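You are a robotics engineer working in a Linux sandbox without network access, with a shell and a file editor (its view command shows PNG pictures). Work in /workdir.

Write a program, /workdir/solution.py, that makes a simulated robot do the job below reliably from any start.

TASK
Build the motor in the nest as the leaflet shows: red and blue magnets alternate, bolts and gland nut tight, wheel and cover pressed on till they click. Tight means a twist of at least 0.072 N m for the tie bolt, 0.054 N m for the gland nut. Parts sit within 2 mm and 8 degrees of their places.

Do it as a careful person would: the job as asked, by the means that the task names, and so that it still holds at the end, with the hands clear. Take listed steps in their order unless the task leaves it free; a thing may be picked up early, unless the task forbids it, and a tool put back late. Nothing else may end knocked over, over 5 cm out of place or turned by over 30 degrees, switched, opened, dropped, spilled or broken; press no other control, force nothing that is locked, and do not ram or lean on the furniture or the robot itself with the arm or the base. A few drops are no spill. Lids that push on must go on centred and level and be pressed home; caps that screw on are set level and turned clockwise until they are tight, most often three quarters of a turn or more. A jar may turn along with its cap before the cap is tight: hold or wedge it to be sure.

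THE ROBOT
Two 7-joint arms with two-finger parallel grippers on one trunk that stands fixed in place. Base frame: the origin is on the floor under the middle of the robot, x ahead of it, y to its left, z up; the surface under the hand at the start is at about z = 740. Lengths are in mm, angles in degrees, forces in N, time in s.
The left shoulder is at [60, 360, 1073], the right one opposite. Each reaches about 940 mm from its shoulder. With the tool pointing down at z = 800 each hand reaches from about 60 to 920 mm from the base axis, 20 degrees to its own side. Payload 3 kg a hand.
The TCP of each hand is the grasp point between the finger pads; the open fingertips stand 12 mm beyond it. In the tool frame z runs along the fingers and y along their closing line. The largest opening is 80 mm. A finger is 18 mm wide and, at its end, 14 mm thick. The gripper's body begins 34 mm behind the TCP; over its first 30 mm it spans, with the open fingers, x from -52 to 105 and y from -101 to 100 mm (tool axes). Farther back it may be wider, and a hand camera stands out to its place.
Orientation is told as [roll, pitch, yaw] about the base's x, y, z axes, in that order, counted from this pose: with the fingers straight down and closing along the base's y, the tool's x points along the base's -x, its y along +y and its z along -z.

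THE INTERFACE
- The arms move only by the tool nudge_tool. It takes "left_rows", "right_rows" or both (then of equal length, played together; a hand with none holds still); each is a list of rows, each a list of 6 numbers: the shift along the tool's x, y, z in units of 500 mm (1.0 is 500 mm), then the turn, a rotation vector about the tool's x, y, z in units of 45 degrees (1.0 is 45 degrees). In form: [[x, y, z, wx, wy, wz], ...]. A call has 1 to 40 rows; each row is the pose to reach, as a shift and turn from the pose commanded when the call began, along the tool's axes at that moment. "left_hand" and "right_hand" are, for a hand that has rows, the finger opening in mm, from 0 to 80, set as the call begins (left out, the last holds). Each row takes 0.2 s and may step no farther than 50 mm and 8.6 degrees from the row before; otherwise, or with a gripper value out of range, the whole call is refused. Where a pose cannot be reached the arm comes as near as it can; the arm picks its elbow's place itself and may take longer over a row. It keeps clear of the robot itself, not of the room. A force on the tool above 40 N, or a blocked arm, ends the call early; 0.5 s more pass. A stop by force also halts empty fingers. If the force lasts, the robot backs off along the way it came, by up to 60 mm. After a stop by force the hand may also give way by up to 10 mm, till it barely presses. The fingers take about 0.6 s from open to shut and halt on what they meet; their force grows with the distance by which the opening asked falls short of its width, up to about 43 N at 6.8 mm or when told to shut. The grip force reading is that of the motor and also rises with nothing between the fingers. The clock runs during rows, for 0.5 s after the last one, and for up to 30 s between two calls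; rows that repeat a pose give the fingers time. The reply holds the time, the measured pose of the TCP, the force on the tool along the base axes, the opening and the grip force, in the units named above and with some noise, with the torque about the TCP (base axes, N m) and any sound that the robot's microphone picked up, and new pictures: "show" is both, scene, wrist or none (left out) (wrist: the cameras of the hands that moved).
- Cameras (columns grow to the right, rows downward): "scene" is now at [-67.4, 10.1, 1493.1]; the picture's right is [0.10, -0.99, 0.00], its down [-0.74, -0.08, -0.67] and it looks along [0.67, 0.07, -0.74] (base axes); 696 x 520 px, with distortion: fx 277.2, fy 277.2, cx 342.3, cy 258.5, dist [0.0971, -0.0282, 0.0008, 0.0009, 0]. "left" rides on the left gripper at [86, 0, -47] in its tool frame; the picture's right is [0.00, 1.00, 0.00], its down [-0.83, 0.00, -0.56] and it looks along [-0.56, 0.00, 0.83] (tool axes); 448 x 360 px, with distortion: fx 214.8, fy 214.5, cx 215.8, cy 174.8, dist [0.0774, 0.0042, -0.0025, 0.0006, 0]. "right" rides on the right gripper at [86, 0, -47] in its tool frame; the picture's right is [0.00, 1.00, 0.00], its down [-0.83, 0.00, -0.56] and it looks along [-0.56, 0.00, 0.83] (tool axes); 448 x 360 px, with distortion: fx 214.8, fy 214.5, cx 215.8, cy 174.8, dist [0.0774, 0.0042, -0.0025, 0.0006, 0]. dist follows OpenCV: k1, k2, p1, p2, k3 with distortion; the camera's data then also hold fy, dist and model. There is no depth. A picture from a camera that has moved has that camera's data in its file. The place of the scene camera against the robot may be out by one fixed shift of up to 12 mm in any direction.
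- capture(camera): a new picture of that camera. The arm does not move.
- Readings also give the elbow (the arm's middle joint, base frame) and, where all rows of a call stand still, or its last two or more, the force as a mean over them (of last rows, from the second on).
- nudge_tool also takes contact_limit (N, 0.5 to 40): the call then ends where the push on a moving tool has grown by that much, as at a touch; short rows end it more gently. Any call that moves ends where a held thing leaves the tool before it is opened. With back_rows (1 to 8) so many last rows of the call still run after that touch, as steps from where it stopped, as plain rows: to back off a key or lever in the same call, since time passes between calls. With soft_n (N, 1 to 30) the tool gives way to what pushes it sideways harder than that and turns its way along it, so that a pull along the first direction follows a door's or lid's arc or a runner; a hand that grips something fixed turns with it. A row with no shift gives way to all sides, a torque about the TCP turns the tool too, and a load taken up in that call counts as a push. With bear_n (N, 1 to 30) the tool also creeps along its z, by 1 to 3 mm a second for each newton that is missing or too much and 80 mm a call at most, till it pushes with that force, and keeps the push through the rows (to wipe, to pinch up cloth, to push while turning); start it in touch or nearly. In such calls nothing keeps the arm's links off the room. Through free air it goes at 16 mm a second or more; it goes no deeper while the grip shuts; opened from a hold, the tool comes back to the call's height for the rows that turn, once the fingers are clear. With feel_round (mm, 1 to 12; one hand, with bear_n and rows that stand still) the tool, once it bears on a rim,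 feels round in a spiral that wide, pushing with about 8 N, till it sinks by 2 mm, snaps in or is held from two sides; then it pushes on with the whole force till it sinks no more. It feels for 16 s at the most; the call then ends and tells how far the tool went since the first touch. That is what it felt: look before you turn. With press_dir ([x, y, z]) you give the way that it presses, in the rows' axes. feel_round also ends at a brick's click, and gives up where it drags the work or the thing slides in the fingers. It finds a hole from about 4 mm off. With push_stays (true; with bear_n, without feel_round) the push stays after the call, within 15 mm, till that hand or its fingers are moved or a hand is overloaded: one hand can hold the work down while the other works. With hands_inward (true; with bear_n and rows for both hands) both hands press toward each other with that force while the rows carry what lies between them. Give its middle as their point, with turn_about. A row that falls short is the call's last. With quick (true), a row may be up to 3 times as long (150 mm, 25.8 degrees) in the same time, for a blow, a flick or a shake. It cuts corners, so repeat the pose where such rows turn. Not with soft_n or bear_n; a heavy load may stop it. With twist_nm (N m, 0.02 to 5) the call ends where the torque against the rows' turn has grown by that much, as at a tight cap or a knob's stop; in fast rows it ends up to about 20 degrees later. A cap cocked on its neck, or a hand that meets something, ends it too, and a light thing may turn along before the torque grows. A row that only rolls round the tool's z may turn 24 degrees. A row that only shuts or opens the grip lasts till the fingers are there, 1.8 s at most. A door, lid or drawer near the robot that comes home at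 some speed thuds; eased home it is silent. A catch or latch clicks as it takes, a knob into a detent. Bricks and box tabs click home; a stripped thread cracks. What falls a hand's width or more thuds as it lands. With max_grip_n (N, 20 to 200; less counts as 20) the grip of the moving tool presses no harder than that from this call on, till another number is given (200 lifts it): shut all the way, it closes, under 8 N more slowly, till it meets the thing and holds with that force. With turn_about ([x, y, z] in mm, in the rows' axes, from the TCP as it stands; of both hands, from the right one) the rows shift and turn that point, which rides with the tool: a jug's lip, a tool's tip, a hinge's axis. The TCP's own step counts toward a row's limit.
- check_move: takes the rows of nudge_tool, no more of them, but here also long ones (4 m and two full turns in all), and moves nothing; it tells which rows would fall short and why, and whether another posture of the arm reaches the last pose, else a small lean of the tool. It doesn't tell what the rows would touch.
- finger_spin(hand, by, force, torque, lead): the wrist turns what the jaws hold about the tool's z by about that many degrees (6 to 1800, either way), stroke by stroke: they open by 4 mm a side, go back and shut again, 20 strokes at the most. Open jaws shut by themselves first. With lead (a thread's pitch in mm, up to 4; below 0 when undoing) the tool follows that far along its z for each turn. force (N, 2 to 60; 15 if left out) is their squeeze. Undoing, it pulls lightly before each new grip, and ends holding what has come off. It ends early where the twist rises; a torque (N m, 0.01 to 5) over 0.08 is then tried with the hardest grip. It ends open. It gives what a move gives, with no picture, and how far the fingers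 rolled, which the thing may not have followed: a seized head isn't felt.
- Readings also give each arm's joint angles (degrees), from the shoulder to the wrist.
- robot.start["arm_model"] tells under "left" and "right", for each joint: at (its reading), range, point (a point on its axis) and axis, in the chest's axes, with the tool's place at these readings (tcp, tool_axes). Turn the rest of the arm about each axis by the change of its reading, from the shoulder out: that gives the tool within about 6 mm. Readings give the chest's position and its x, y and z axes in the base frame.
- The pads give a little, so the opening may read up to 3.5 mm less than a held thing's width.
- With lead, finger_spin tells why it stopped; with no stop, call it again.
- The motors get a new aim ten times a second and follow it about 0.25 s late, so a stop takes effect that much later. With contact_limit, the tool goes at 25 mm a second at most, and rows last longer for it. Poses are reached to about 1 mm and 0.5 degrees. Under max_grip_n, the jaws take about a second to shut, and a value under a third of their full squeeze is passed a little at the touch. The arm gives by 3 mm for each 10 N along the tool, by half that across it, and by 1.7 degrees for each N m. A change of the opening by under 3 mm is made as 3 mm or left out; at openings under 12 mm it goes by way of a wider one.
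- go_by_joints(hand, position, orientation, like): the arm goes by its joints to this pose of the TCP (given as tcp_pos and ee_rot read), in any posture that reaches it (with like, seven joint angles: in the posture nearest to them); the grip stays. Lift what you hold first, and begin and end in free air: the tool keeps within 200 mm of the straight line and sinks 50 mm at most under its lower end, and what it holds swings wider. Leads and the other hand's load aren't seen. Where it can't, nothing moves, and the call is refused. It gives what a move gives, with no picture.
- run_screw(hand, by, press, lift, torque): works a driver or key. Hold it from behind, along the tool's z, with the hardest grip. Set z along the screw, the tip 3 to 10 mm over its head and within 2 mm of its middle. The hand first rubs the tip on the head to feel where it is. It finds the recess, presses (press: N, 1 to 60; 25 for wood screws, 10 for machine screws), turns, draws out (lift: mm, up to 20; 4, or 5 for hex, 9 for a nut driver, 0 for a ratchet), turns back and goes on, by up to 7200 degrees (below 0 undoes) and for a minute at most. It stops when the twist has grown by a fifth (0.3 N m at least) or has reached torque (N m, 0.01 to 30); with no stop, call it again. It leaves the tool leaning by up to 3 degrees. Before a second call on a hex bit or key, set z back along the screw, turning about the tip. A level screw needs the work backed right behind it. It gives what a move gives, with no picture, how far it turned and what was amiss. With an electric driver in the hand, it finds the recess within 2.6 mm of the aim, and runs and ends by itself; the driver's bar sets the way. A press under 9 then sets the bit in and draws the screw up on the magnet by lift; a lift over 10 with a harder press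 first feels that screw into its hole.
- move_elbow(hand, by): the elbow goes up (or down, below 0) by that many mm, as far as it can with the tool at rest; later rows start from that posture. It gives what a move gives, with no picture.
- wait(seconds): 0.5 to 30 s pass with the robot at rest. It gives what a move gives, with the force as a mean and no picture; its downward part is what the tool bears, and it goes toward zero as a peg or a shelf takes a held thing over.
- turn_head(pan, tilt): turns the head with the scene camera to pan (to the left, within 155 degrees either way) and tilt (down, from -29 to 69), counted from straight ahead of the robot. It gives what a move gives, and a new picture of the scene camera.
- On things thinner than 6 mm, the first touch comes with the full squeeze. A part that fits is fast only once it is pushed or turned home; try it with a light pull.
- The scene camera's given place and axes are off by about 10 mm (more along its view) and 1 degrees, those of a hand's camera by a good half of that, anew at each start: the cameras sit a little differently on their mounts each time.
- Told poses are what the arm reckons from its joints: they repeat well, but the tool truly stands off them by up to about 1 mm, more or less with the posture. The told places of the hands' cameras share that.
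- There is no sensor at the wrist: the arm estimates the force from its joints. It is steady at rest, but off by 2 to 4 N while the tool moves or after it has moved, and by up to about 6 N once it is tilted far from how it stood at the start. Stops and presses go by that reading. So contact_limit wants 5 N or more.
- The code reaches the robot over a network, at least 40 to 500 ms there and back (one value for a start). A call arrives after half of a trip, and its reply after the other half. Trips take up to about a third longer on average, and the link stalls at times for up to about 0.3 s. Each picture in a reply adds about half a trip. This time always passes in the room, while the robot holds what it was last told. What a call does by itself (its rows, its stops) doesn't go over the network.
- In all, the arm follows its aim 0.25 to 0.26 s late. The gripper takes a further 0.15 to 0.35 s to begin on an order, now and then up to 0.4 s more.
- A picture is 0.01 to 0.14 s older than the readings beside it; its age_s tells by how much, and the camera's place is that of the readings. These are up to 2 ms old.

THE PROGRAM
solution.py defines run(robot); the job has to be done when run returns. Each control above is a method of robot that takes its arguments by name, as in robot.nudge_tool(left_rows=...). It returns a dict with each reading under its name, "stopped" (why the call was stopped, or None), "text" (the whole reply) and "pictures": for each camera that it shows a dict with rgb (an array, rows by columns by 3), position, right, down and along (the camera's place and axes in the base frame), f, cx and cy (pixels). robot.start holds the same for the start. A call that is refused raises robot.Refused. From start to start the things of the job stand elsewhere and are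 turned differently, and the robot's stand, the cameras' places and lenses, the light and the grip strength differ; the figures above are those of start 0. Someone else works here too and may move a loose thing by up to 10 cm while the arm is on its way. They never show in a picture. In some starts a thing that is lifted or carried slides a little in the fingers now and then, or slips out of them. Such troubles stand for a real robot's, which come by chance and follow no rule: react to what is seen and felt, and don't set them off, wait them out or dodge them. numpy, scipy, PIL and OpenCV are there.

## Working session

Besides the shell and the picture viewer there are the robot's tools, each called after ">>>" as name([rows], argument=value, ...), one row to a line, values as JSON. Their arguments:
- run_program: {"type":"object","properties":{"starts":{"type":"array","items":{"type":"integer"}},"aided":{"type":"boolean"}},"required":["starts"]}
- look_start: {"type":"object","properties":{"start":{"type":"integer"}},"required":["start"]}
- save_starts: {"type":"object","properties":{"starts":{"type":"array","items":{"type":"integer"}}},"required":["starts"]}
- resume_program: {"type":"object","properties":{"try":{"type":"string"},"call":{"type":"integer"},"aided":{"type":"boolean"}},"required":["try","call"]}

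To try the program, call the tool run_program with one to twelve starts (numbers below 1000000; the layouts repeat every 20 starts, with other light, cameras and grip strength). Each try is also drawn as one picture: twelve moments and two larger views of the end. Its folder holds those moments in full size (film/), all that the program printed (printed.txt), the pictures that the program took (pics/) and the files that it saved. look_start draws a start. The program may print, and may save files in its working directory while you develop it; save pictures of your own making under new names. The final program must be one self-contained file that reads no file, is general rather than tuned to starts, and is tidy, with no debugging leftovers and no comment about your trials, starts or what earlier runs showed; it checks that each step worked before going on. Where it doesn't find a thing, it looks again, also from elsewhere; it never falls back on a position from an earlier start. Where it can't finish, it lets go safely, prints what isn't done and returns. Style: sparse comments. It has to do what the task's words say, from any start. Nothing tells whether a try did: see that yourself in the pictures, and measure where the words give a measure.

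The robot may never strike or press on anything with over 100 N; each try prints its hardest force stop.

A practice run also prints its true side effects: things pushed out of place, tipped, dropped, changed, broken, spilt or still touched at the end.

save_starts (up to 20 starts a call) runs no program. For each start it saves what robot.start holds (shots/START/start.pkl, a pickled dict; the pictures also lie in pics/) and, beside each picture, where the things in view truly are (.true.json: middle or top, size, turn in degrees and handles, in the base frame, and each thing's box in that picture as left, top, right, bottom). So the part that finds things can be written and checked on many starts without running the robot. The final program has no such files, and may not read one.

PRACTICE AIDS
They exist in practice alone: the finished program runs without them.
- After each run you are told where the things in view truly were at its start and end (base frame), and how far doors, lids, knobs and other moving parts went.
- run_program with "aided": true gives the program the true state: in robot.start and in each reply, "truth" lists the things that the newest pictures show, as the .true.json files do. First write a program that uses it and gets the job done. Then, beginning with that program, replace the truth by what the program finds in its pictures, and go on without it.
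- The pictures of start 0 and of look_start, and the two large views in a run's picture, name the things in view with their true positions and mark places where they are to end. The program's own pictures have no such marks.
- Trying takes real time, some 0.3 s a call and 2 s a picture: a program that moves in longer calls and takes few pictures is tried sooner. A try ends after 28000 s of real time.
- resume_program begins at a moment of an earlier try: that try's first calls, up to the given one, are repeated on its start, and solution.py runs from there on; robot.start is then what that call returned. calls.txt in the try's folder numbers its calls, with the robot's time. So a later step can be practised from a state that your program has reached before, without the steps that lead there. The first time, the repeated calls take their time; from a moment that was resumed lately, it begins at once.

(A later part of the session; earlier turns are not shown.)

```bash
cd /workdir/dev; cat v3_arm.py v4_bench.py
```

```text
# ---------------------------------------------------------------- arms

TABLE = 740.0
MOUNT = pose(85.8, 0, -47.3) @ pose(yaw=90, roll=-34.27)
WRIST_BACK, WRIST_OUT, UPPER_ARM, FOREARM, STRETCH = 207.0, 88.0, 326.6, 392.8, 712.0

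# The hand in the tool's frame.
PALM = Shape(Slab(box(22, 101), -64, -34), Slab(box(11, 20, -41), -64, -34), Slab(box(18, 16, 88), -75, -33),
             Slab(box(25, 8, 47), -80, -58))
CUFF = Shape(Slab(box(32, 103), -105, -64), Slab(box(11, 20, -41), -105, -64), Slab(Disc(50), -265, -105))
HAND_SKIN = np.vstack([PALM.skin(11), CUFF.skin(30)])

# The wrist and the forearm's underside: back along the forearm, toward the robot's middle, up.
WRIST_SKIN = np.array([(x, y, z) for y in range(-68, 137, 34) for x, z in Disc(61).p[::2]]
                      + [(x, y, z) for x, low, high in ((45, -20, 135), (85, 0, 125), (125, -10, 110), (165, -50, 90), (210, -60, 70))
                         for y, z in zip(np.linspace(low, high, 5), (-30, -56, -60, -56, -30))])


@functools.lru_cache(None)
def fingers(gap, grown=0.0):
    steps = ((9, 0, 14.6, 6, 12), (9, 0, 18, -6, 6), (9.5, 4, 21, -14, -6), (10.5, 4, 26, -34, -14))
    return Shape(*(Slab(box(a + grown, (outer - inner) / 2 + grown, 0, side * (gap + inner + outer) / 2), z0, z1 + grown / 2)
                   for side in (-1, 1) for a, inner, outer, z0, z1 in steps))


def hand_at(T, gap):
    return [(shape, T) for shape in (fingers(round(gap), 1.0), PALM, CUFF)]


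def heading(T):
    return yaw_of(T @ DOWN)


def lean(T):
    return tilt_of(T @ DOWN)


class Trouble(Exception):
    """A step did not go as it should; it may be tried again."""


class Arm:
    """One arm. Its poses are in the frame that its camera's reported place defines."""

    def __init__(self, robot, side):
        self.robot, self.side = robot, side
        self.sign = 1 if side == "left" else -1
        start = robot.start
        model = start["arm_model"][side]
        chest, axes = np.array(start["chest position"]), np.array(start["chest axes"])
        self.pivots, self.axes = chest + model["point"] @ axes, model["axis"] @ axes
        self.zero, self.limits, self.shoulder = np.array(model["at"]), np.array(model["range"]).T, self.pivots[0]
        self.end = pose(*chest + model["tcp"] @ axes)
        self.end[:3, :3] = Rotation.from_matrix((model["tool_axes"] @ axes).T).as_matrix()
        self.home = pose(360, self.sign * 380, 1090) @ DOWN
        self.fix, self.shift, self.bias = np.eye(4), np.zeros(3), np.zeros(3)
        self.part = self.grasp = self.taken = self.hold = None
        self.clicks, self.cramped = 0, False
        self.read(start)
        self.aim = self.told.copy()
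        self.opening = self.gap

    def read(self, reply):
        key = self.side + "_"
        roll, pitch, yaw = reply[key + "ee_rot"]
        self.told = pose(*reply[key + "tcp_pos"], yaw, roll, pitch) @ DOWN
        self.force = np.array(reply[key + "contact_force"], float)
        self.gap, self.joints = reply[key + "finger_gap"], np.array(reply[key + "joint angles"])
        self.reply = reply
        self.clicks += any("heard" in line and ("click" in line or "snap" in line) for line in reply["text"].splitlines())
        return reply

    @property
    def tool(self):
        return shifted(self.told, *-self.bias)

    @property
    def target(self):
        return shifted(self.aim, *-self.bias)

    @property
    def load(self):
        """The pose of the part in the hand."""
        return self.tool @ inv(self.grasp)

    def chain(self, joints):
        """The tool's pose and the joints' pivots and axes at these angles."""
        turns = Rotation.from_rotvec(self.axes * (joints - self.zero)[:, None], degrees=True).as_matrix()
        T, pivots, axes = np.eye(4), [], []
        for turn, pivot, axis in zip(turns, self.pivots, self.axes):
            pivots.append(apply(T, pivot))
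            axes.append(T[:3, :3] @ axis)
            T = T @ np.block([[turn, (pivot - turn @ pivot)[:, None]], [0, 0, 0, 1]])
        return T @ self.end, np.array(pivots), np.array(axes)

    def posture(self, T):
        """Joint angles for this pose with the elbow well up, or None."""
        joints = easy = np.array([-self.sign * self.bearing(T), 10, 0, 115, 0, 60, np.clip(self.swing(T), -190, 100)])
        stiff = 0.002 * np.array([0.3, 0.1, 2.0, 0.1, 0.5, 0.1, 0.02])
        for _ in range(40):
            now, pivots, axes = self.chain(joints)
            J = np.vstack([np.radians(np.cross(axes, now[:3, 3] - pivots)).T, 4 * axes.T])
            error = np.r_[T[:3, 3] - now[:3, 3], 4 * untwist(T @ inv(now))[3:]]
            step = np.linalg.solve(J.T @ J + np.diag(stiff + 0.02), J.T @ error + stiff * (easy - joints))
            joints = np.clip(joints + step / max(1, np.abs(step).max() / 25), self.limits[0] + 6, self.limits[1] - 6)
            if np.abs(step).max() < 0.3:
                break
        return joints if np.linalg.norm(error) < 3 else None

    def bearing(self, T):
        return np.degrees(np.arctan2(T[..., 1, 3] - self.shoulder[1], T[..., 0, 3] - self.shoulder[0]))

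    def swing(self, T):
        """The last joint's angle for this pose, about: it can go from -209 to 119."""
        return wrap(self.sign * (heading(T) - self.bearing(T)) + 45) - 45

    def wrist(self, T):
        axis = T[..., :3, 2]
        centre = T[..., :3, 3] - WRIST_BACK * axis
        return centre + WRIST_OUT * square_to(self.shoulder - centre, axis)

    def stretch(self, T):
        return np.linalg.norm(self.wrist(T) - self.shoulder, axis=-1)

    def forearm(self, wrist):
        """The way from the wrist back along the forearm, with the elbow up."""
        d = self.shoulder - wrist
        far = np.linalg.norm(d, axis=-1, keepdims=True)
        angle = np.arccos(np.clip((FOREARM ** 2 + far ** 2 - UPPER_ARM ** 2) / (2 * FOREARM * far), -1, 1)) + np.radians(12.1)
        return d / far * np.cos(angle) + square_to(UP, d / far) * np.sin(angle)

    def bend(self, T):
        """The sixth joint's angle for this pose with the elbow up, about: it can go down to -33."""
        wrist = self.wrist(T)
        out = unit((wrist - self.shoulder) * (1, 1, 0))
        hand, arm = (np.arctan2((way * out).sum(-1), way[..., 2]) for way in (T[..., :3, 2], -self.forearm(wrist)))
        return wrap(np.degrees(hand - arm))

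    def strain(self, T):
        """How awkward the pose is for this arm; endless where it is out of reach."""
        stretch, swing, across = self.stretch(T), np.abs(self.swing(T) + 45), -self.sign * T[..., 1, 3]
        cost = (0.4 * np.maximum(0, stretch - 690) + 0.004 * stretch + 0.015 * np.abs(self.swing(T))
                + 0.1 * np.maximum(0, swing - 128) + 0.02 * np.maximum(0, across))
        free = (across < 110 + 0.6 * np.maximum(0, T[..., 0, 3] - 430)) & (self.bend(T) > -28)
        return np.where((stretch > 195) & (stretch < STRETCH) & (swing < 152) & free, cost, np.inf)

    def body(self, poses):
        """Points on the hand, the wrist and the forearm."""
        poses = np.asarray(poses)
        axis, wrist = poses[:, :3, 2], self.wrist(poses)
        centre = poses[:, :3, 3] - WRIST_BACK * axis
        bent = (self.bend(poses) > 20)[:, None]
        for _ in range(2):
            wrist = np.where(bent, centre + WRIST_OUT * square_to(self.forearm(wrist), axis), wrist)
        inward = self.sign * unit(np.cross(wrist - centre, axis))
        back = square_to(self.forearm(wrist), inward)
        frame = np.stack([back, inward, self.sign * np.cross(back, inward)], 1)
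        return np.concatenate([spread(poses, HAND_SKIN), wrist[:, None] + WRIST_SKIN @ frame], 1)

    def drawn_in(self, T, spare=4.0):
        """The pose, moved level toward the shoulder as far as the reach demands."""
        back = unit(np.r_[self.shoulder[:2] - T[:2, 3], 0])
        for _ in range(3):
            T = shifted(T, *back * max(0.0, self.stretch(T) - STRETCH + spare))
        return T

    def leaned(self, T, pivot, spare=6.0):
        """The pose, leaned about the pivot toward the shoulder as far as the reach demands."""
        axis = unit(np.cross(UP, self.shoulder - pivot))
        for angle in np.arange(0, 45, 0.5):
            P = about(pivot, axis * angle) @ T
            if self.stretch(P) < STRETCH - spare:
                break
        return P

    def between(self, A, B, step=40.0, turn=7.5):
        """Poses from A to B, turning the way that the wrist allows."""
        spin = self.sign * (self.swing(B) - self.swing(A)) + self.bearing(B) - self.bearing(A)
        lean_a, lean_b = (untwist(pose(yaw=-heading(T)) @ T @ DOWN)[3:] for T in (A, B))
        if abs(wrap(spin)) < 12:
            spin = wrap(spin)
        angle = abs(spin) * (1 + np.radians(max(lean(A), lean(B))) / 3) + np.linalg.norm(lean_b - lean_a)
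        n = int(max(1, np.ceil(np.linalg.norm(B[:3, 3] - A[:3, 3]) / step), np.ceil(angle / turn)))
        return [pose(*A[:3, 3] + s * (B[:3, 3] - A[:3, 3]), heading(A) + s * spin)
                @ twist(np.r_[0, 0, 0, lean_a + s * (lean_b - lean_a)]) @ DOWN for s in np.arange(1, n + 1) / n]

    def rows(self, poses):
        steps = [untwist(inv(self.aim) @ shifted(T, *self.bias)) for T in poses]
        return [[float(v) for v in np.r_[s[:3] / 500, s[3:] / 45]] for s in steps]

    def call(self, name, **arguments):
        """A control that leaves the arm where it has come to."""
        try:
            reply = self.read(getattr(self.robot, name)(hand=self.side, **arguments))
        except self.robot.Refused:
            self.read(self.robot.wait(seconds=0.5))
            raise
        finally:
            self.aim = self.told.copy()
        self.check_hold()
        return reply

    def play(self, poses, gap=None, rest=0, show=False, **options):
        """Runs through the poses; returns the reason if the arm was stopped on the way."""
        poses = [shifted(T, *self.bias) for T in poses]
        poses += [poses[-1]] * rest
        if gap is not None:
            self.opening = options[self.side + "_hand"] = float(np.clip(gap, 0, 80))
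        stopped = None
        while poses and not stopped:
            steps = [untwist(inv(self.aim) @ T) for T in poses[:40]]
            n = next((i for i, s in enumerate(steps) if np.linalg.norm(s[3:]) > 120), len(steps))
            if show and n == len(poses):
                options["show"] = "wrist"
            options[self.side + "_rows"] = [[float(v) for v in np.r_[s[:3] / 500, s[3:] / 45]] for s in steps[:n]]
            stopped = self.read(self.robot.nudge_tool(**options))["stopped"]
            options.pop(self.side + "_hand", None)
            self.aim, poses = poses[n - 1], poses[n:]
            miss = untwist(inv(self.aim) @ self.told)
            if not stopped and (np.linalg.norm(miss[:3]) > 16 or np.linalg.norm(miss[3:]) > 8) and "bear_n" not in options:
                stopped, self.cramped = "fell short", True
        if stopped or "bear_n" in options:
            self.aim = self.told.copy()
        elif rest >= 2 and np.linalg.norm(self.force) < 5 and "contact_limit" not in options:
            self.aim = self.aim @ twist(miss * (0.8, 0.8, 0.8, 0.5, 0.5, 0.5))
        self.check_hold()
        return stopped

    def check_hold(self):
        if self.part and (self.gap < max(1.0, 0.3 * self.hold.width) or "left the tool" in (self.reply["stopped"] or "")):
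            part, self.part = self.part, None
            part.pose, part.lost = self.load, True
            raise Trouble(f"the {part.name} slipped out of the {self.side} hand")

    def move(self, T, step=40.0, **options):
        return self.play(self.between(self.target, T, step), **options)

    def swing_to(self, T):
        """Goes to T by the joints, which also puts the elbow up again."""
        goal = shifted(T, *self.bias)
        angles = Rotation.from_matrix((goal @ DOWN)[:3, :3]).as_euler("xyz", degrees=True)
        like, self.cramped = self.posture(T), False
        return self.call("go_by_joints", position=goal[:3, 3].tolist(), orientation=angles.tolist(),
                         **({} if like is None else {"like": like.tolist()}))["stopped"]

    def lift_elbow(self):
        """Brings the elbow up again where it has drifted to a side."""
        pivots = self.chain(self.joints)[1]
        axis, out = unit(pivots[5] - pivots[0]), pivots[3] - pivots[0]
        out -= axis * (out @ axis)
        droop, aim = np.linalg.norm(out) * np.hypot(*axis[:2]) - out[2], self.aim
        if droop > (40 if self.part else 12):
            self.call("move_elbow", by=float(droop))
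            self.aim = aim

    def grip(self, gap, rest=3, **options):
        return self.play([self.target], gap=gap, rest=rest, **options)

    def bear(self, force, rest, **options):
        """Pushes straight down with that force, then eases off. What is over 30 N is added only if no click has come."""
        way, clicks = {"press_dir": (-self.aim[2, :3]).tolist()} if lean(self.aim) > 2 else {}, self.clicks
        self.play([self.target], rest=rest, bear_n=min(force, 30), **way, **options)
        if force > 30 and self.clicks == clicks:
            self.play([shifted(self.target, z=(30 - force) / 3)], rest=2)
        self.play([self.target], rest=4, bear_n=3, **way)

    def view(self):
        """The picture that came with the last reply, or a new one."""
        if self.side not in (self.reply.get("pictures") or {}):
            self.play([self.target], rest=2, show=True)
        view = View(self.reply["pictures"][self.side], self.fix, self.shift)
        view.tool = view.told @ inv(MOUNT)
        view.blockers = [(fingers(round(self.gap), 1.0), view.tool)]
        self.bias += 0.7 * (self.told[:3, 3] - view.tool[:3, 3] - self.bias)
        return view


# ---------------------------------------------------------------- moving about the bench

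class Bench:
    """What is known to stand where, and moves that keep clear of it."""

    def __init__(self, robot):
        self.robot = robot
        self.arms = [Arm(robot, "left"), Arm(robot, "right")]
        self.parts = kit()
        self.nest = self.leaflet = None

    def other(self, arm):
        return self.arms[arm is self.arms[0]]

    def things(self, *without):
        return [(shape, self.nest) for shape in FIXTURES] + [
            (p.shape, p.pose) for p in self.parts.values() if p.pose is not None and p not in without]

    def props(self):
        return [(PROPS, self.nest), (LEAFLET, self.nest @ pose(180) if self.leaflet is None else self.leaflet)]

    def around(self, point, *without):
        return [(shape, T) for shape, T in self.things(*without) if shape.distance(apply(inv(T), point)) < 130]

    def goal(self, part):
        """Where the part belongs, judged from the part that it goes onto."""
        T = self.nest @ part.seat
        if part.onto:
            base = self.parts[part.onto]
            seat = self.nest @ base.seat
            turn = yaw_of(inv(seat) @ base.pose)
            B = base.pose @ pose(yaw=-turn + (wrap(turn, base.period) if base.period else 0))
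            T = shifted(B, z=seat[2, 3] - B[2, 3]) @ inv(base.seat) @ part.seat
        return T

    def rise(self, points, side, above, *without):
        """How far each set of points has to rise to clear all things by these margins."""
        x, y, z = np.moveaxis(points, -1, 0)
        need = TABLE + above - z
        low, high = points.min((0, 1)), points.max((0, 1))
        for shape, T in self.things(*without) + self.props() + [(WALLS, self.nest)]:
            for slab in shape.slabs:
                corners = apply(T, slab.points)
                a, b = corners.min(0) - side, corners.max(0) + (side, side, above)
                if (b < low).any() or (a[:2] > high[:2]).any():
                    continue
                near = (z < b[2]) & (x > a[0]) & (x < b[0]) & (y > a[1]) & (y < b[1])
                if near.any():
                    near[near] = hull(corners).outside(points[near]) < side
                    need[near] = np.maximum(need[near], b[2] - z[near])
        return need.max(-1)

    def bulk(self, arm, poses, gap):
        """Points on the hand, its fingers and its load at these poses."""
        points = [fingers(round(gap)).skin(8)]
        if arm.part:
            points.append(apply(inv(arm.grasp), arm.part.shape.skin(8)))
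        return np.concatenate([arm.body(poses), spread(poses, np.vstack(points))], 1)

    def route(self, arm, T, gap):
        """Rows that go up, across and down to T; a load is carried no higher than it must be."""
        A = arm.target
        line = np.array([A] + arm.between(A, T, 10.0, 2.5))
        floor = 25 if arm.part or apart(A, T) < 130 else 135
        poses, z = line, line[:, 2, 3].copy()
        if arm.part and apart(A, T) > 60:
            z[1:-1] = z.min()
        along = np.linspace(0, max(apart(A, T), 4.0 * len(line)), len(line))
        fall = np.maximum(0, np.abs(along[:, None] - along) - 20)
        for _ in range(3):
            poses = np.array([arm.drawn_in(shifted(P, z=h - P[2, 3]), 0) for P, h in zip(line, z)])
            points = self.bulk(arm, poses, gap)
            need = np.maximum(self.rise(points, 12, 14), TABLE + floor - points[..., 2].min(1))
            if arm.part:
                need = np.maximum(need, self.rise(spread(poses @ inv(arm.grasp), arm.part.shape.points), 28, 20))
            z = ((z + np.maximum(need, 0))[None] - fall).max(1)
            z = np.minimum(np.maximum.accumulate(z), np.maximum.accumulate(z[::-1])[::-1])
            if need.max() < 1:
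                break
        if z.max() > max(TABLE + 480, A[2, 3] + 1, T[2, 3] + 1):
            raise Trouble(f"the {arm.side} hand has no free way")
        poses = [arm.drawn_in(shifted(P, z=h - P[2, 3]), 0) for P, h in zip(line, z)]
        step = 30.0 if arm.part else 45.0
        rows = arm.between(A, poses[0], step / 2) + poses[:1] if z[0] > A[2, 3] + 1 else [A]
        for P, following in zip(poses, poses[1:] + [None]):
            jump = following is not None and untwist(inv(rows[-1]) @ following)
            if following is None or np.linalg.norm(jump[:3]) > step or np.linalg.norm(jump[3:]) > 7.7:
                rows += arm.between(rows[-1], P, 48.0, 8.4)
        return rows + (poses[-1:] * 2 + arm.between(poses[-1], T, step / 2) if z[-1] > T[2, 3] + 1 else [T])

    def travel(self, arm, T, gap=None, **options):
        arm.lift_elbow()
        gap = None if arm.part else gap
        rows = self.route(arm, T, max(arm.gap, gap or 0))
        if gap is not None and gap > arm.opening + 1:
            rows = self.clear_first(arm, rows, gap)
        stopped = arm.play(rows, gap=gap, **options)
        if stopped:
            raise Trouble(f"the {arm.side} arm was stopped on its way ({stopped})")

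    def clear_first(self, arm, rows, gap):
        """Plays the rows up to where the fingers have room to open that far, and returns the rest."""
        tight = self.rise(spread([arm.target] + rows, fingers(round(gap)).skin(8)), 4, 4) > 0
        n = min(int(np.argmin(tight)), len(rows) - 1)
        if n:
            arm.play(rows[:n])
        return rows[n:]

    def stand_back(self):
        for arm in self.arms:
            arm.move(shifted(arm.target, z=max(0, 1085 - arm.target[2, 3])), gap=80)
            arm.swing_to(arm.home)

    def send_home(self, arm):
        hang = max(0, apply(inv(arm.grasp), arm.part.shape.points)[:, 2].max() - 12) if arm.part else 0
        home = shifted(arm.home, z=hang)
        if arm.cramped or np.abs(untwist(inv(home) @ arm.tool)).max() > 20:
            if arm.target[2, 3] < 1040 + hang:
                above = arm.drawn_in(pose(*arm.target[:2, 3], 1060 + hang, heading(arm.target)) @ DOWN, 15)
                if arm.play(self.route(arm, above, arm.gap)):
                    arm.move(shifted(arm.target, z=above[2, 3] - arm.target[2, 3]))
            if arm.tool[2, 3] < 1020 + hang:
                raise Trouble(f"the {arm.side} arm cannot get clear")
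            arm.swing_to(home)

    def look(self, arm, T, gap=None):
        if arm.cramped or abs(arm.joints[2]) > 70:
            self.send_home(arm)
        self.travel(arm, T, gap, rest=3, show=True)
        return arm.view()

    def viewpoint(self, arm, point, facing, height=115.0, slant=22.0, *without):
        """A free pose in reach from which the camera sees the point from about that direction and height."""
        poses, costs, things = [], [], self.around(point, *without)
        for turn, extra, less in itertools.product((0, 25, -25, 50, -50, 90, -90), (0, 25, 55, 100, 160), (0, 0.7 * slant)):
            h = height + extra
            ahead = MOUNT[0, 3] - h * np.tan(np.radians(slant - less))
            T = arm.leaned(pose(*point, facing + turn) @ pose(ahead, 0, h + MOUNT[2, 3]) @ DOWN, point)
            poses.append(T)
            costs.append(0.6 * abs(turn) + 0.4 * extra + 0.5 * less + 0.3 * lean(T) + 0.5 * arm.strain(T))
        costs = np.where(self.rise(self.bulk(arm, poses, 80), 15, 16) > 0, np.inf, costs)
        order = [i for i in np.argsort(costs) if np.isfinite(costs[i])]
        if not order:
            raise Trouble(f"the {arm.side} hand cannot get a view")
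        open_ones = (i for i in order if unhidden(np.array([point]), (poses[i] @ MOUNT)[:3, 3], things)[0])
        return poses[next(open_ones, order[0])]

    def sideways(self, arm, T):
        """The direction square to the pose's that leaves the wrist most room."""
        return heading(T) - arm.sign * 90 * np.sign(arm.swing(T) + 45)
```

```bash
cd /workdir/dev; cat v5_sight.py
```

```text
# ---------------------------------------------------------------- seeing

LEVELS = (2, 4.5, 7, 10, 14, *range(18, 160, 4))


def attitudes(part, cloud, upright):
    """The turns in which to try the part on a cloud."""
    period = part.plug[1] if part.plug else part.period
    level = [pose(yaw=a) for a in range(0, period or 1, 10)]
    if upright:
        return level
    offsets = cloud - cloud.mean(0)
    x, y, z = np.linalg.eigh(offsets.T @ offsets)[1][:, -1]
    along, slope = np.degrees(np.arctan2(y, x)), np.degrees(np.arccos(np.clip(z, -1, 1)))
    axes = [(along + a, 90) for a in range(0, 180 if part.flips else 360, 12)] + [(along, slope), (along + 180, 180 - slope)]
    axes += [(a, tilt) for a in range(0, 360, 30) for tilt in ((25, 55) if part.flips else (25, 55, 125, 155))]
    turns = [pose(yaw=a, pitch=tilt) @ pose(yaw=spin) for a, tilt in axes
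             for spin in range(0, period or 1, 90 if tilt == 90 or period > 90 else 30)]
    return turns + level + ([] if part.flips else [R @ pose(roll=180) for R in level])


class Sight(Bench):
    def find_nest(self):
        """A first place for the nest, from the pale fixtures on the green mat in the scene camera's picture."""
        g = lattice(450, 6.0)
        tops = np.max([np.where(s.outline.outside(g) < -3, s.z1, 0) for shape in FIXTURES for s in shape.slabs], 0)
        gap = np.min([s.outline.outside(g) for shape in FIXTURES for s in shape.slabs], 0)
        pale, green = (g + tops[:, None] * UP)[tops > 0][::4], g[(gap > 8) & (gap < 30) & (g[:, 0] < 60)][::8]
        shifts = lattice(260, 5.0) + (640, 50, TABLE)
        for pan, tilt in ((0, 48), (12, 42), (-12, 54)):
            view = View(self.robot.turn_head(pan=pan, tilt=tilt)["pictures"]["scene"])
            red = view.tint[..., 0] - np.median(sample(view.tint[..., 0], view.project(shifts[None, ::7])))
            red, found = np.clip(red / 0.25, 0, 1), []
            for yaw in range(-12, 13, 3):
                on, off = (sample(red, view.project(shifts[:, None] + apply(pose(yaw=yaw), p))).mean(1) for p in (pale, green))
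                found.append(((on - off).max(), *shifts[(on - off).argmax()], yaw))
            score, *place = max(found)
            if score > 0.45:
                return pose(*place)
        raise Trouble("the nest is not in sight")

    def find_leaflet(self, views):
        """Its foot is where none of the views shows the mat."""
        step, g = 4.0, lattice(520, 4.0)
        bare = np.zeros(len(g), bool)
        for view in views:
            uv = view.project(apply(self.nest, g))
            mat = np.median(view.tint[view.tint[..., 0] < np.percentile(view.tint[..., 0], 25)], 0)
            bare |= (np.linalg.norm(sample(view.tint, uv) - mat, axis=-1) < 0.12) & view.within(uv)
        bare = bare.reshape(261, 261).T.astype(np.float32)
        inside, outside = (box(200 + d, 210 + d, 200).rim(12)[0] for d in (-4, 4))
        shifts, found = lattice(200, step)[:, :2] + (220, 0), []
        for yaw in range(-30, 31, 2):
            a, b = (sample(bare, (shifts[:, None] + p[p[:, 0] < 120] @ pose(yaw=yaw)[:2, :2].T) / step + 130).mean(1)
                    for p in (outside, inside))
            found.append(((a - b).max(), *shifts[(a - b).argmax()], 0, yaw))
        score, *place = max(found)
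        if score > 0.4:
            self.leaflet = self.nest @ pose(*place)

    def on_bench(self, points):
        x, y, _ = np.moveaxis(apply(inv(self.nest), points), -1, 0)
        return (x > -335) & (x < 400) & (np.abs(y) < 628)

    def strangers(self, view):
        """For each pixel: 1 where something unknown shows, -1 on the bare mat or a bare fixture, 0 where it is not told."""
        fixtures = [(shape, self.nest) for shape in FIXTURES]
        known = view.outline(self.things()[len(FIXTURES):] + view.blockers + self.props(), 2)
        known |= view.outline([(NEST_PLATE, self.nest)], 2) & ~view.outline([(Shape(NEST.slabs[1]), self.nest)], -2)
        near, within = view.outline(fixtures, 3), view.outline(fixtures, -2) & ~known
        uv = np.mgrid[:view.size[1]:4, :view.size[0]:4][::-1].transpose(1, 2, 0) + 1.5
        known |= ~np.kron(self.on_bench(view.on_level(uv, TABLE)).reshape(uv.shape[:2]), np.ones((4, 4), bool))
        bare = ~known & ~near
        mat = np.median(view.tint[bare], 0) if bare.sum() > 3000 else np.array([-0.25, -0.2])
        pale = np.median(view.tint[within], 0) - mat if within.sum() > 300 else np.array([0.3, -0.07])
        off = view.tint - mat
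        off -= (near * np.clip(off @ pale / (pale @ pale), 0, 1.1))[..., None] * pale
        return np.where(known, 0, np.where(np.linalg.norm(off, axis=2) > 0.135, 1, -1)).astype(np.int8)

    def lumps(self, views, centre, span, step, heights):
        """Clouds of points, largest first, at which the views agree that something unknown stands."""
        points = lattice(span, step, heights) + (*centre[:2], TABLE)
        masks = [cv2.dilate(self.strangers(view).astype(np.float32), np.ones((2, 2))) for view in views]

        def votes(q):
            return np.array([sample(mask, uv) * view.within(uv) for mask, view, uv in
                             ((m, v, v.project(q)) for m, v in zip(masks, views))])

        kept = np.concatenate([(votes(q) > 0.4).sum(0) >= 2 for q in np.array_split(points, 20)]) & self.on_bench(points)
        things = self.things() + self.props()
        for shape, T in things:
            kept[kept] = shape.distance(apply(inv(T), points[kept])) > 1
        q = points[kept]
        vote = votes(q)
        for row, view in zip(vote, views):
            row[row != 0] *= unhidden(q[row != 0], view.camera[:3, 3], things)
        kept[kept] = (vote > 0.4).sum(0) >= 2 + 3 * (vote < -0.6).sum(0)
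        side = int(np.sqrt(len(points) / len(heights)))
        labels, count = ndimage.label(kept.reshape(side, side, -1), np.ones((3, 3, 3)))
        clouds = [points[kept][labels.ravel()[kept] == i + 1] for i in range(count)]
        return sorted(clouds, key=len, reverse=True)

    def overview(self, arm, height=300):
        """Pictures of this arm's half of the bench."""
        self.send_home(self.other(arm))
        views = []
        for x, y, turn in ((-200, 130, 0), (-200, 400, 0), (60, 420, 0), (80, 130, 0), (-30, 330, -90), (-30, 250, 90)):
            T = pose(*apply(self.nest, (x, arm.sign * y, height)), turn * arm.sign) @ DOWN
            views.append(self.look(arm, arm.drawn_in(T, 12), 80))
        return views

    def calibrate(self, arm):
        """Finds how the hand's camera sits, and the nest as this arm sees it; returns an overview."""
        self.send_home(self.other(arm))
        views = []
        for turn, height, ahead, tip in ((0, 230, -60, 0), (0, 160, -15, 0), (95, 160, -15, 0), (-80, 160, -15, 0),
                                         (-80, 175, -15, 20), (-80, 175, -15, -18), (-170, 160, -15, 0), (-170, 215, 20, 0)):
            centre = pose(*self.nest[:2, 3], TABLE + 40, arm.bearing(self.nest) + arm.sign * turn)
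            views.append(self.look(arm, arm.drawn_in(centre @ pose(pitch=tip) @ pose(ahead, 0, height - 40) @ DOWN), 80))
            if len(views) == 1 and arm is self.arms[0]:
                self.nest = scan(views, NEST, [self.nest], lattice(66, 2.0), blur=1.6)[0][1]
        marks = np.array([(0, 0, 40), (40, 40, 40), (-40, 40, 40), (0, -40, 40)])
        seen = [view.project(apply(scan([view], NEST, [self.nest], lattice(26, 2.0), blur=1.6)[0][1], marks)) for view in views]
        sigma = np.array([6, 6, 6, 0.8, 0.8, 0.8, 20, 20, 0.7, 3])

        def place(x, view):
            return inv(view.told @ twist(x[:6])) @ self.nest @ pose(*x[6:])

        def misfit(x):
            return np.concatenate([(v.pixels(apply(place(x, v), marks)) - uv).ravel() / 2 for v, uv in zip(views, seen)]
                                  + [x / sigma])

        first = least_squares(misfit, np.zeros(10), loss="cauchy").x
        first = refine(views, NEST, place, np.zeros(10), sigma / 4, (), (7, 5, 4, 3, 2), first, 0.15).x
        overview = self.overview(arm)
        fit = refine(views + overview, NEST, place, np.zeros(10), sigma / 4, (), (3, 2, 1.5, 1.5), first, 0.15)
        if fit.score < 0.4:
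            raise Trouble(f"the {arm.side} camera could not be checked against the nest")
        arm.fix, found = twist(fit.x[:6]), self.nest @ pose(*fit.x[6:])
        if arm is self.arms[0]:
            self.nest = shifted(found, z=TABLE - found[2, 3])
        change = self.nest[:3, 3] - found[:3, 3]
        arm.shift, arm.bias = arm.shift + change, arm.bias - change
        for view in overview:
            view.correct(arm.fix, change)
        return overview

    def look_round(self, point, height, count, *without):
        """Views of the point from up to four sides, by the arm that is best placed."""
        arm = min(self.arms, key=lambda a: np.linalg.norm(a.shoulder - point) + 0.15 * np.linalg.norm(a.tool[:3, 3] - point))
        self.send_home(self.other(arm))
        facing = arm.bearing(pose(*point))
        return [self.look(arm, self.viewpoint(arm, point, facing + arm.sign * turn, height, 22, *without), 80)
                for turn in ((0, -90, -170, 85) if count < 4 else (85, 0, -90, -170))[:count]]

    def recognise(self, part, views, cloud, upright):
        """The pose at the cloud in which the part matches the views best."""
        centre, others = cloud.mean(0), self.around(cloud.mean(0), part)
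        masks = [self.strangers(view) for view in views]
        blobs = [view.outline([(Shape(Slab(hull(cloud), cloud[:, 2].min(), cloud[:, 2].max())), np.eye(4))], 3) & (mask > 0)
                 for view, mask in zip(views, masks)]

        def worth(score, T):
            skin = apply(T, part.shape.skin(4))
            buried = np.any([skin[:, 2] < TABLE - 3] + [shape.distance(apply(inv(T), skin)) < -2 for shape, T in others], 0)
            shown = np.concatenate([view.outline([(part.shape, T)], 2)[blob] for view, blob in zip(views, blobs)])
            return score * (1 if upright else min(1, 0.2 + shown.sum() / max(1, len(shown)))) - buried.mean()

        poses = np.array([pose(*centre) @ R @ pose(*-part.shape.middle) for R in attitudes(part, cloud, upright)])
        poses[:, 2, 3] += TABLE - spread(poses, part.shape.points)[..., 2].min(1)
        ups = self.rise(spread(poses, part.shape.skin(6)), -2, 0, part)
        poses = [*poses, *(shifted(T, z=up) for T, up in zip(poses, ups) if up > 1.5)]
        found = scan(views, part.shape, poses, lattice(24 if upright else 10, 1.5), others)
        found = [T for _, T in sorted(found[:200], key=lambda pair: -worth(*pair))]
        resting = [T for T in found if abs(wrap(tilt_of(T), 90)) < 0.5][:2 if upright else 6]
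        fits = [settle(views, part.shape, T, (2, 2, 0.2, 0.6, 0.6, 5), others) for T in resting]
        for T in [] if upright else found[:6]:
            fits.append(settle(views, part.shape, T, (2, 2, 2, 8, 8, 8), others, windows=(5, 4, 3, 2, 1.5, 1.5)))
            fits[-1].score -= 0.06
        most = max(1, *(fit.count for fit in fits))
        for fit in fits:
            fit.score = worth(min(fit.score, 0.3 + (fit.score - 0.3) * fit.count / most), fit.pose)
        best = max(fits, key=lambda fit: fit.score)
        told = np.concatenate([mask[view.outline([(part.shape, best.pose)])] for view, mask in zip(views, masks)])
        best.score *= min(1, 3 * (told > 0).sum() / max(30, (told != 0).sum()))
        return best

    def examine(self, cloud):
        """Views from close by of a thing that may lie anyhow, and its cloud as they show it."""
        for _ in range(2):
            centre = cloud.mean(0)
            views = self.look_round(centre, 150, 3)
            cloud = max(self.lumps(views, centre, 90, 2.5, LEVELS) or [cloud],
                        key=lambda near: np.exp(-np.linalg.norm(near - centre, axis=1) / 15).sum())
            if np.linalg.norm(cloud.mean(0) - centre) < 25:
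                break
        return views, cloud

    def identify(self, parts, clouds, views, upright):
        """Looks at one cloud after another till each of the parts has turned up; returns those that have not."""
        fits, best = [], []
        for cloud in clouds:
            try:
                close, cloud = (self.look_round(np.r_[cloud.mean(0)[:2], TABLE + 15], 200, 2), cloud) if upright else self.examine(cloud)
            except Trouble:
                continue
            fits.append([(self.recognise(part, close, cloud, upright), close) for part in parts])
            scores = np.array([[fit.score for fit, _ in row] for row in fits])
            best = [(parts[j], *fits[i][j]) for i, j in zip(*linear_sum_assignment(scores, True)) if scores[i, j] > 0.36]
            if len(best) == len(parts) and min(fit.score for _, fit, _ in best) > 0.5:
                break
        for part, fit, _ in best:
            part.pose, part.lost = fit.pose, False
        for part, _, close in best:
            if part.plug:
                part.oriented = upright
                part.oriented = self.orient(part, close + views)
        return [part for part in parts if part.pose is None or part.lost]

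    def orient(self, part, views):
        """Turns the part's pose to where its white connector shows; false if the views do not tell."""
        middle, period = part.plug
        spot = np.array([(0, y, z) for y in (-4, 0, 4) for z in (-2, 2)]) + middle
        others = [(Shape(part.shape.slabs[0]), part.pose), *self.around(part.middle, part)]
        flips = [np.eye(4), part.flip][:1 + (part.shape is STATOR and not part.oriented)]

        def shine(T):
            rgb = np.vstack([view.colours(apply(T, spot), others, view.image) for view in views])
            return max(1.0, np.median(2 * rgb[:, 0] - rgb[:, 1])) if len(rgb) > 3 else 0.0

        faces = sorted((max((part.pose @ pose(yaw=turn) @ F for F in flips), key=shine) for turn in range(0, 360, period)), key=shine)
        least, *_, second, first = map(shine, faces)
        sure = first > (1.25 * second + 4 if least else 1.8 * second + 10)
        if sure:
            part.pose = faces[-1]
        return sure

    def redness(self, views, points):
        """Well over 0 where these points look red, well under 0 where they look blue."""
        tints = np.vstack([view.colours(points, (), view.tint) for view in views])
        return float(np.median(tints @ (1, -1))) if len(tints) else 0.0

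    def in_slot(self, magnet, views):
        """Whether the magnet's end shows in its colour, flush with the rotor."""
        rotor = self.parts["rotor"].pose
        grey = apply(rotor, [(*c, 77.3) for d in (8, 9, 10) for c in corners(d)])
        end = apply(self.goal(magnet), [(x, 0, 30.3) for x in range(-3, 4)])
        views = [view for view in views if unhidden(end[3:4], view.camera[:3, 3], [(Shape(*ROTOR.slabs[-2:]), rotor)])[0]]
        return bool(views) and (self.redness(views, end) - self.redness(views, grey) - 0.05) * magnet.colour > 0.25

    def follow(self, part, views, others):
        """Corrects the pose of a part in the motor, which may have been pushed or turned a little."""
        turns = [part.pose @ pose(yaw=a) for a in (range(-21, 22, 3) if part.shape is ROTOR else (0,))]
        found = scan(views, part.shape, turns, lattice(1, 0.5), others)
        T = max(found, key=lambda f: f[0] - 0.001 * abs(yaw_of(inv(part.pose) @ f[1])))[1]
        fit = settle(views, part.shape, T, (0.4, 0.4, 0.3, 0.5, 0.5, 2), others, windows=(3, 2, 1.5, 1.5))
        if fit.score > 0.3 and fit.count > 60:
            part.pose = shifted(fit.pose, z=part.pose[2, 3] - fit.pose[2, 3])

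    def survey(self):
        self.stand_back()
        self.nest = self.find_nest()
        views = [view for arm in self.arms for view in self.calibrate(arm)]
        self.find_leaflet(views)
        for part in self.parts.values():
            part.pose = None if part.home is None else self.nest @ part.home
        missing = [part for part in self.parts.values() if part.pose is None]
        for height in (None, 340, 270):
            views = [view for arm in self.arms for view in self.overview(arm, height)] if height else views
            clouds = self.lumps(views, self.nest[:3, 3], 640, 4, (3, 9, 16, 26, 40, 56, 72))[:len(missing) + 5]
            clouds[:len(missing)] = sorted(clouds[:len(missing)], key=lambda cloud: cloud[0, 1])
            missing = self.identify(missing, clouds, views, height != 270)
            if not missing:
                return
        raise Trouble(f"the {missing[0].name} was not found")

    def find(self, part):
        """Looks for a lost part: round where it was last, then all over the bench."""
        last = part.pose
        middle = apply(last, part.shape.middle)
        try:
            views = self.look_round(np.r_[middle[:2], TABLE + 20], 210, 4, part)
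            for place in (part.seat, part.home):
                part.pose = last if place is None else self.goal(part) if place is part.seat else self.nest @ place
                slotted = part.shape is MAGNET and place is part.seat
                if place is not None and np.linalg.norm((part.middle - middle)[:2]) < 70 and (
                        self.in_slot(part, views) if slotted else self.confirm(part, views, 3, 0.5)):
                    part.lost = False
                    return
            for span, step, height in ((150, 2.5, 0), (640, 4, 300), (640, 4, 260)):
                part.pose = None
                if height:
                    views = [view for arm in self.arms for view in self.overview(arm, height)]
                clouds = self.lumps(views, self.nest[:3, 3] if height else middle, span, step,
                                    LEVELS[:5] + LEVELS[5:21:2] if height else LEVELS)
                if not self.identify([part], clouds[:5], views, False):
                    return
        finally:
            part.pose = last if part.lost else part.pose
        raise Trouble(f"the {part.name} was not found")

    def face(self, part):
        """The point of the part to aim the camera at."""
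        points = apply(part.pose, part.shape.points)
        return np.r_[part.middle[:2], max(part.middle[2], points[:, 2].max() - 20)]

    def confirm(self, part, views, span, least=0.3, keep=False):
        """Corrects the part's pose from the views; false if they do not show it within the span. With keep, the pose
        stays, and a part that other things hide passes."""
        others = self.around(part.middle, part)
        turns = np.arange(-(span // 3), span // 3 + 1) * span / 2.5 if part.period and part.shape.radius > 20 and span > 3 else (0,)
        T = scan(views, part.shape, [part.pose @ pose(yaw=a) for a in turns], lattice(span, 1.0), others)[0][1]
        fit = settle(views, part.shape, T, (1.5, 1.5, 0.5, 0.6, 0.6, 3), others, windows=(3, 2, 1.5, 1.5))
        if fit.score > least and not keep:
            part.pose = fit.pose
        return fit.score > least or keep and fit.count < 30

    def check_grasp(self, arm, view, doubt=False):
        """Corrects the grasp for what the part has moved in the fingers; false if the view does not show it there."""
        shape, others = arm.part.shape, self.around(arm.load[:3, 3])

        def fitted(grasp, sigma):
            fit = refine([view], shape, lambda x, _: inv(view.camera) @ view.tool @ twist(x) @ inv(grasp), np.zeros(6), sigma,
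                         others, (3, 2, 1.5, 1.5), slack=0.15)
            fit.pose = grasp @ inv(twist(fit.x))
            return fit

        tight, pads = (0.25, 0.3, 1.0, 0.7, 1.2, 0.5), lattice(8, 4)[:, [0, 2, 1]] + (0, 0, 3.5)
        fits = [fitted(arm.grasp, tight)]
        if doubt or fits[0].score < 0.4:
            for pitches, aside, most, sigma in ((range(-45, 46, 3), 12, 6, (1, 0.3, 1, 0.7, 2, 0.5)), ((0,), 0, 1, tight)):
                turns = [view.tool @ pose(pitch=a) @ inv(arm.taken) for a in pitches]
                slides = np.array([(x, 0, z) for x in range(-aside, aside + 1) for z in range(-5, 32)]) @ view.tool[:3, :3].T
                grasps = [inv(T) @ view.tool for _, T in scan([view], shape, turns, slides, others)[:most]]
                fits += [fitted(G, sigma) for G in grasps if shape.distance(apply(G, pads)).min() < 0.5]

        def worth(fit):
            moved = np.abs(untwist(inv(arm.taken) @ fit.pose))
            tipped = min(0.012 * moved[4], 0.08 + 0.002 * moved[4]) * (1 + (fit.score < 0.55))
            price = 0.06 * (fit is not fits[0]) + 0.02 * min(5, moved[0]) + tipped
            return fit.score * min(1, fit.count / max(1, fits[0].count)) ** 0.5 - price

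        best = max(fits, key=worth)
        old, new = (apply(inv(G), shape.points) for G in (arm.grasp, best.pose))
        moved = (np.linalg.norm(new - old, axis=1) > 1 + 0.008 * np.linalg.norm(old, axis=1)).any()
        if worth(best) > 0.25 and (moved or doubt):
            arm.grasp = best.pose
        self.verdict = best, fits[1:]
        return worth(best) > 0.25
```

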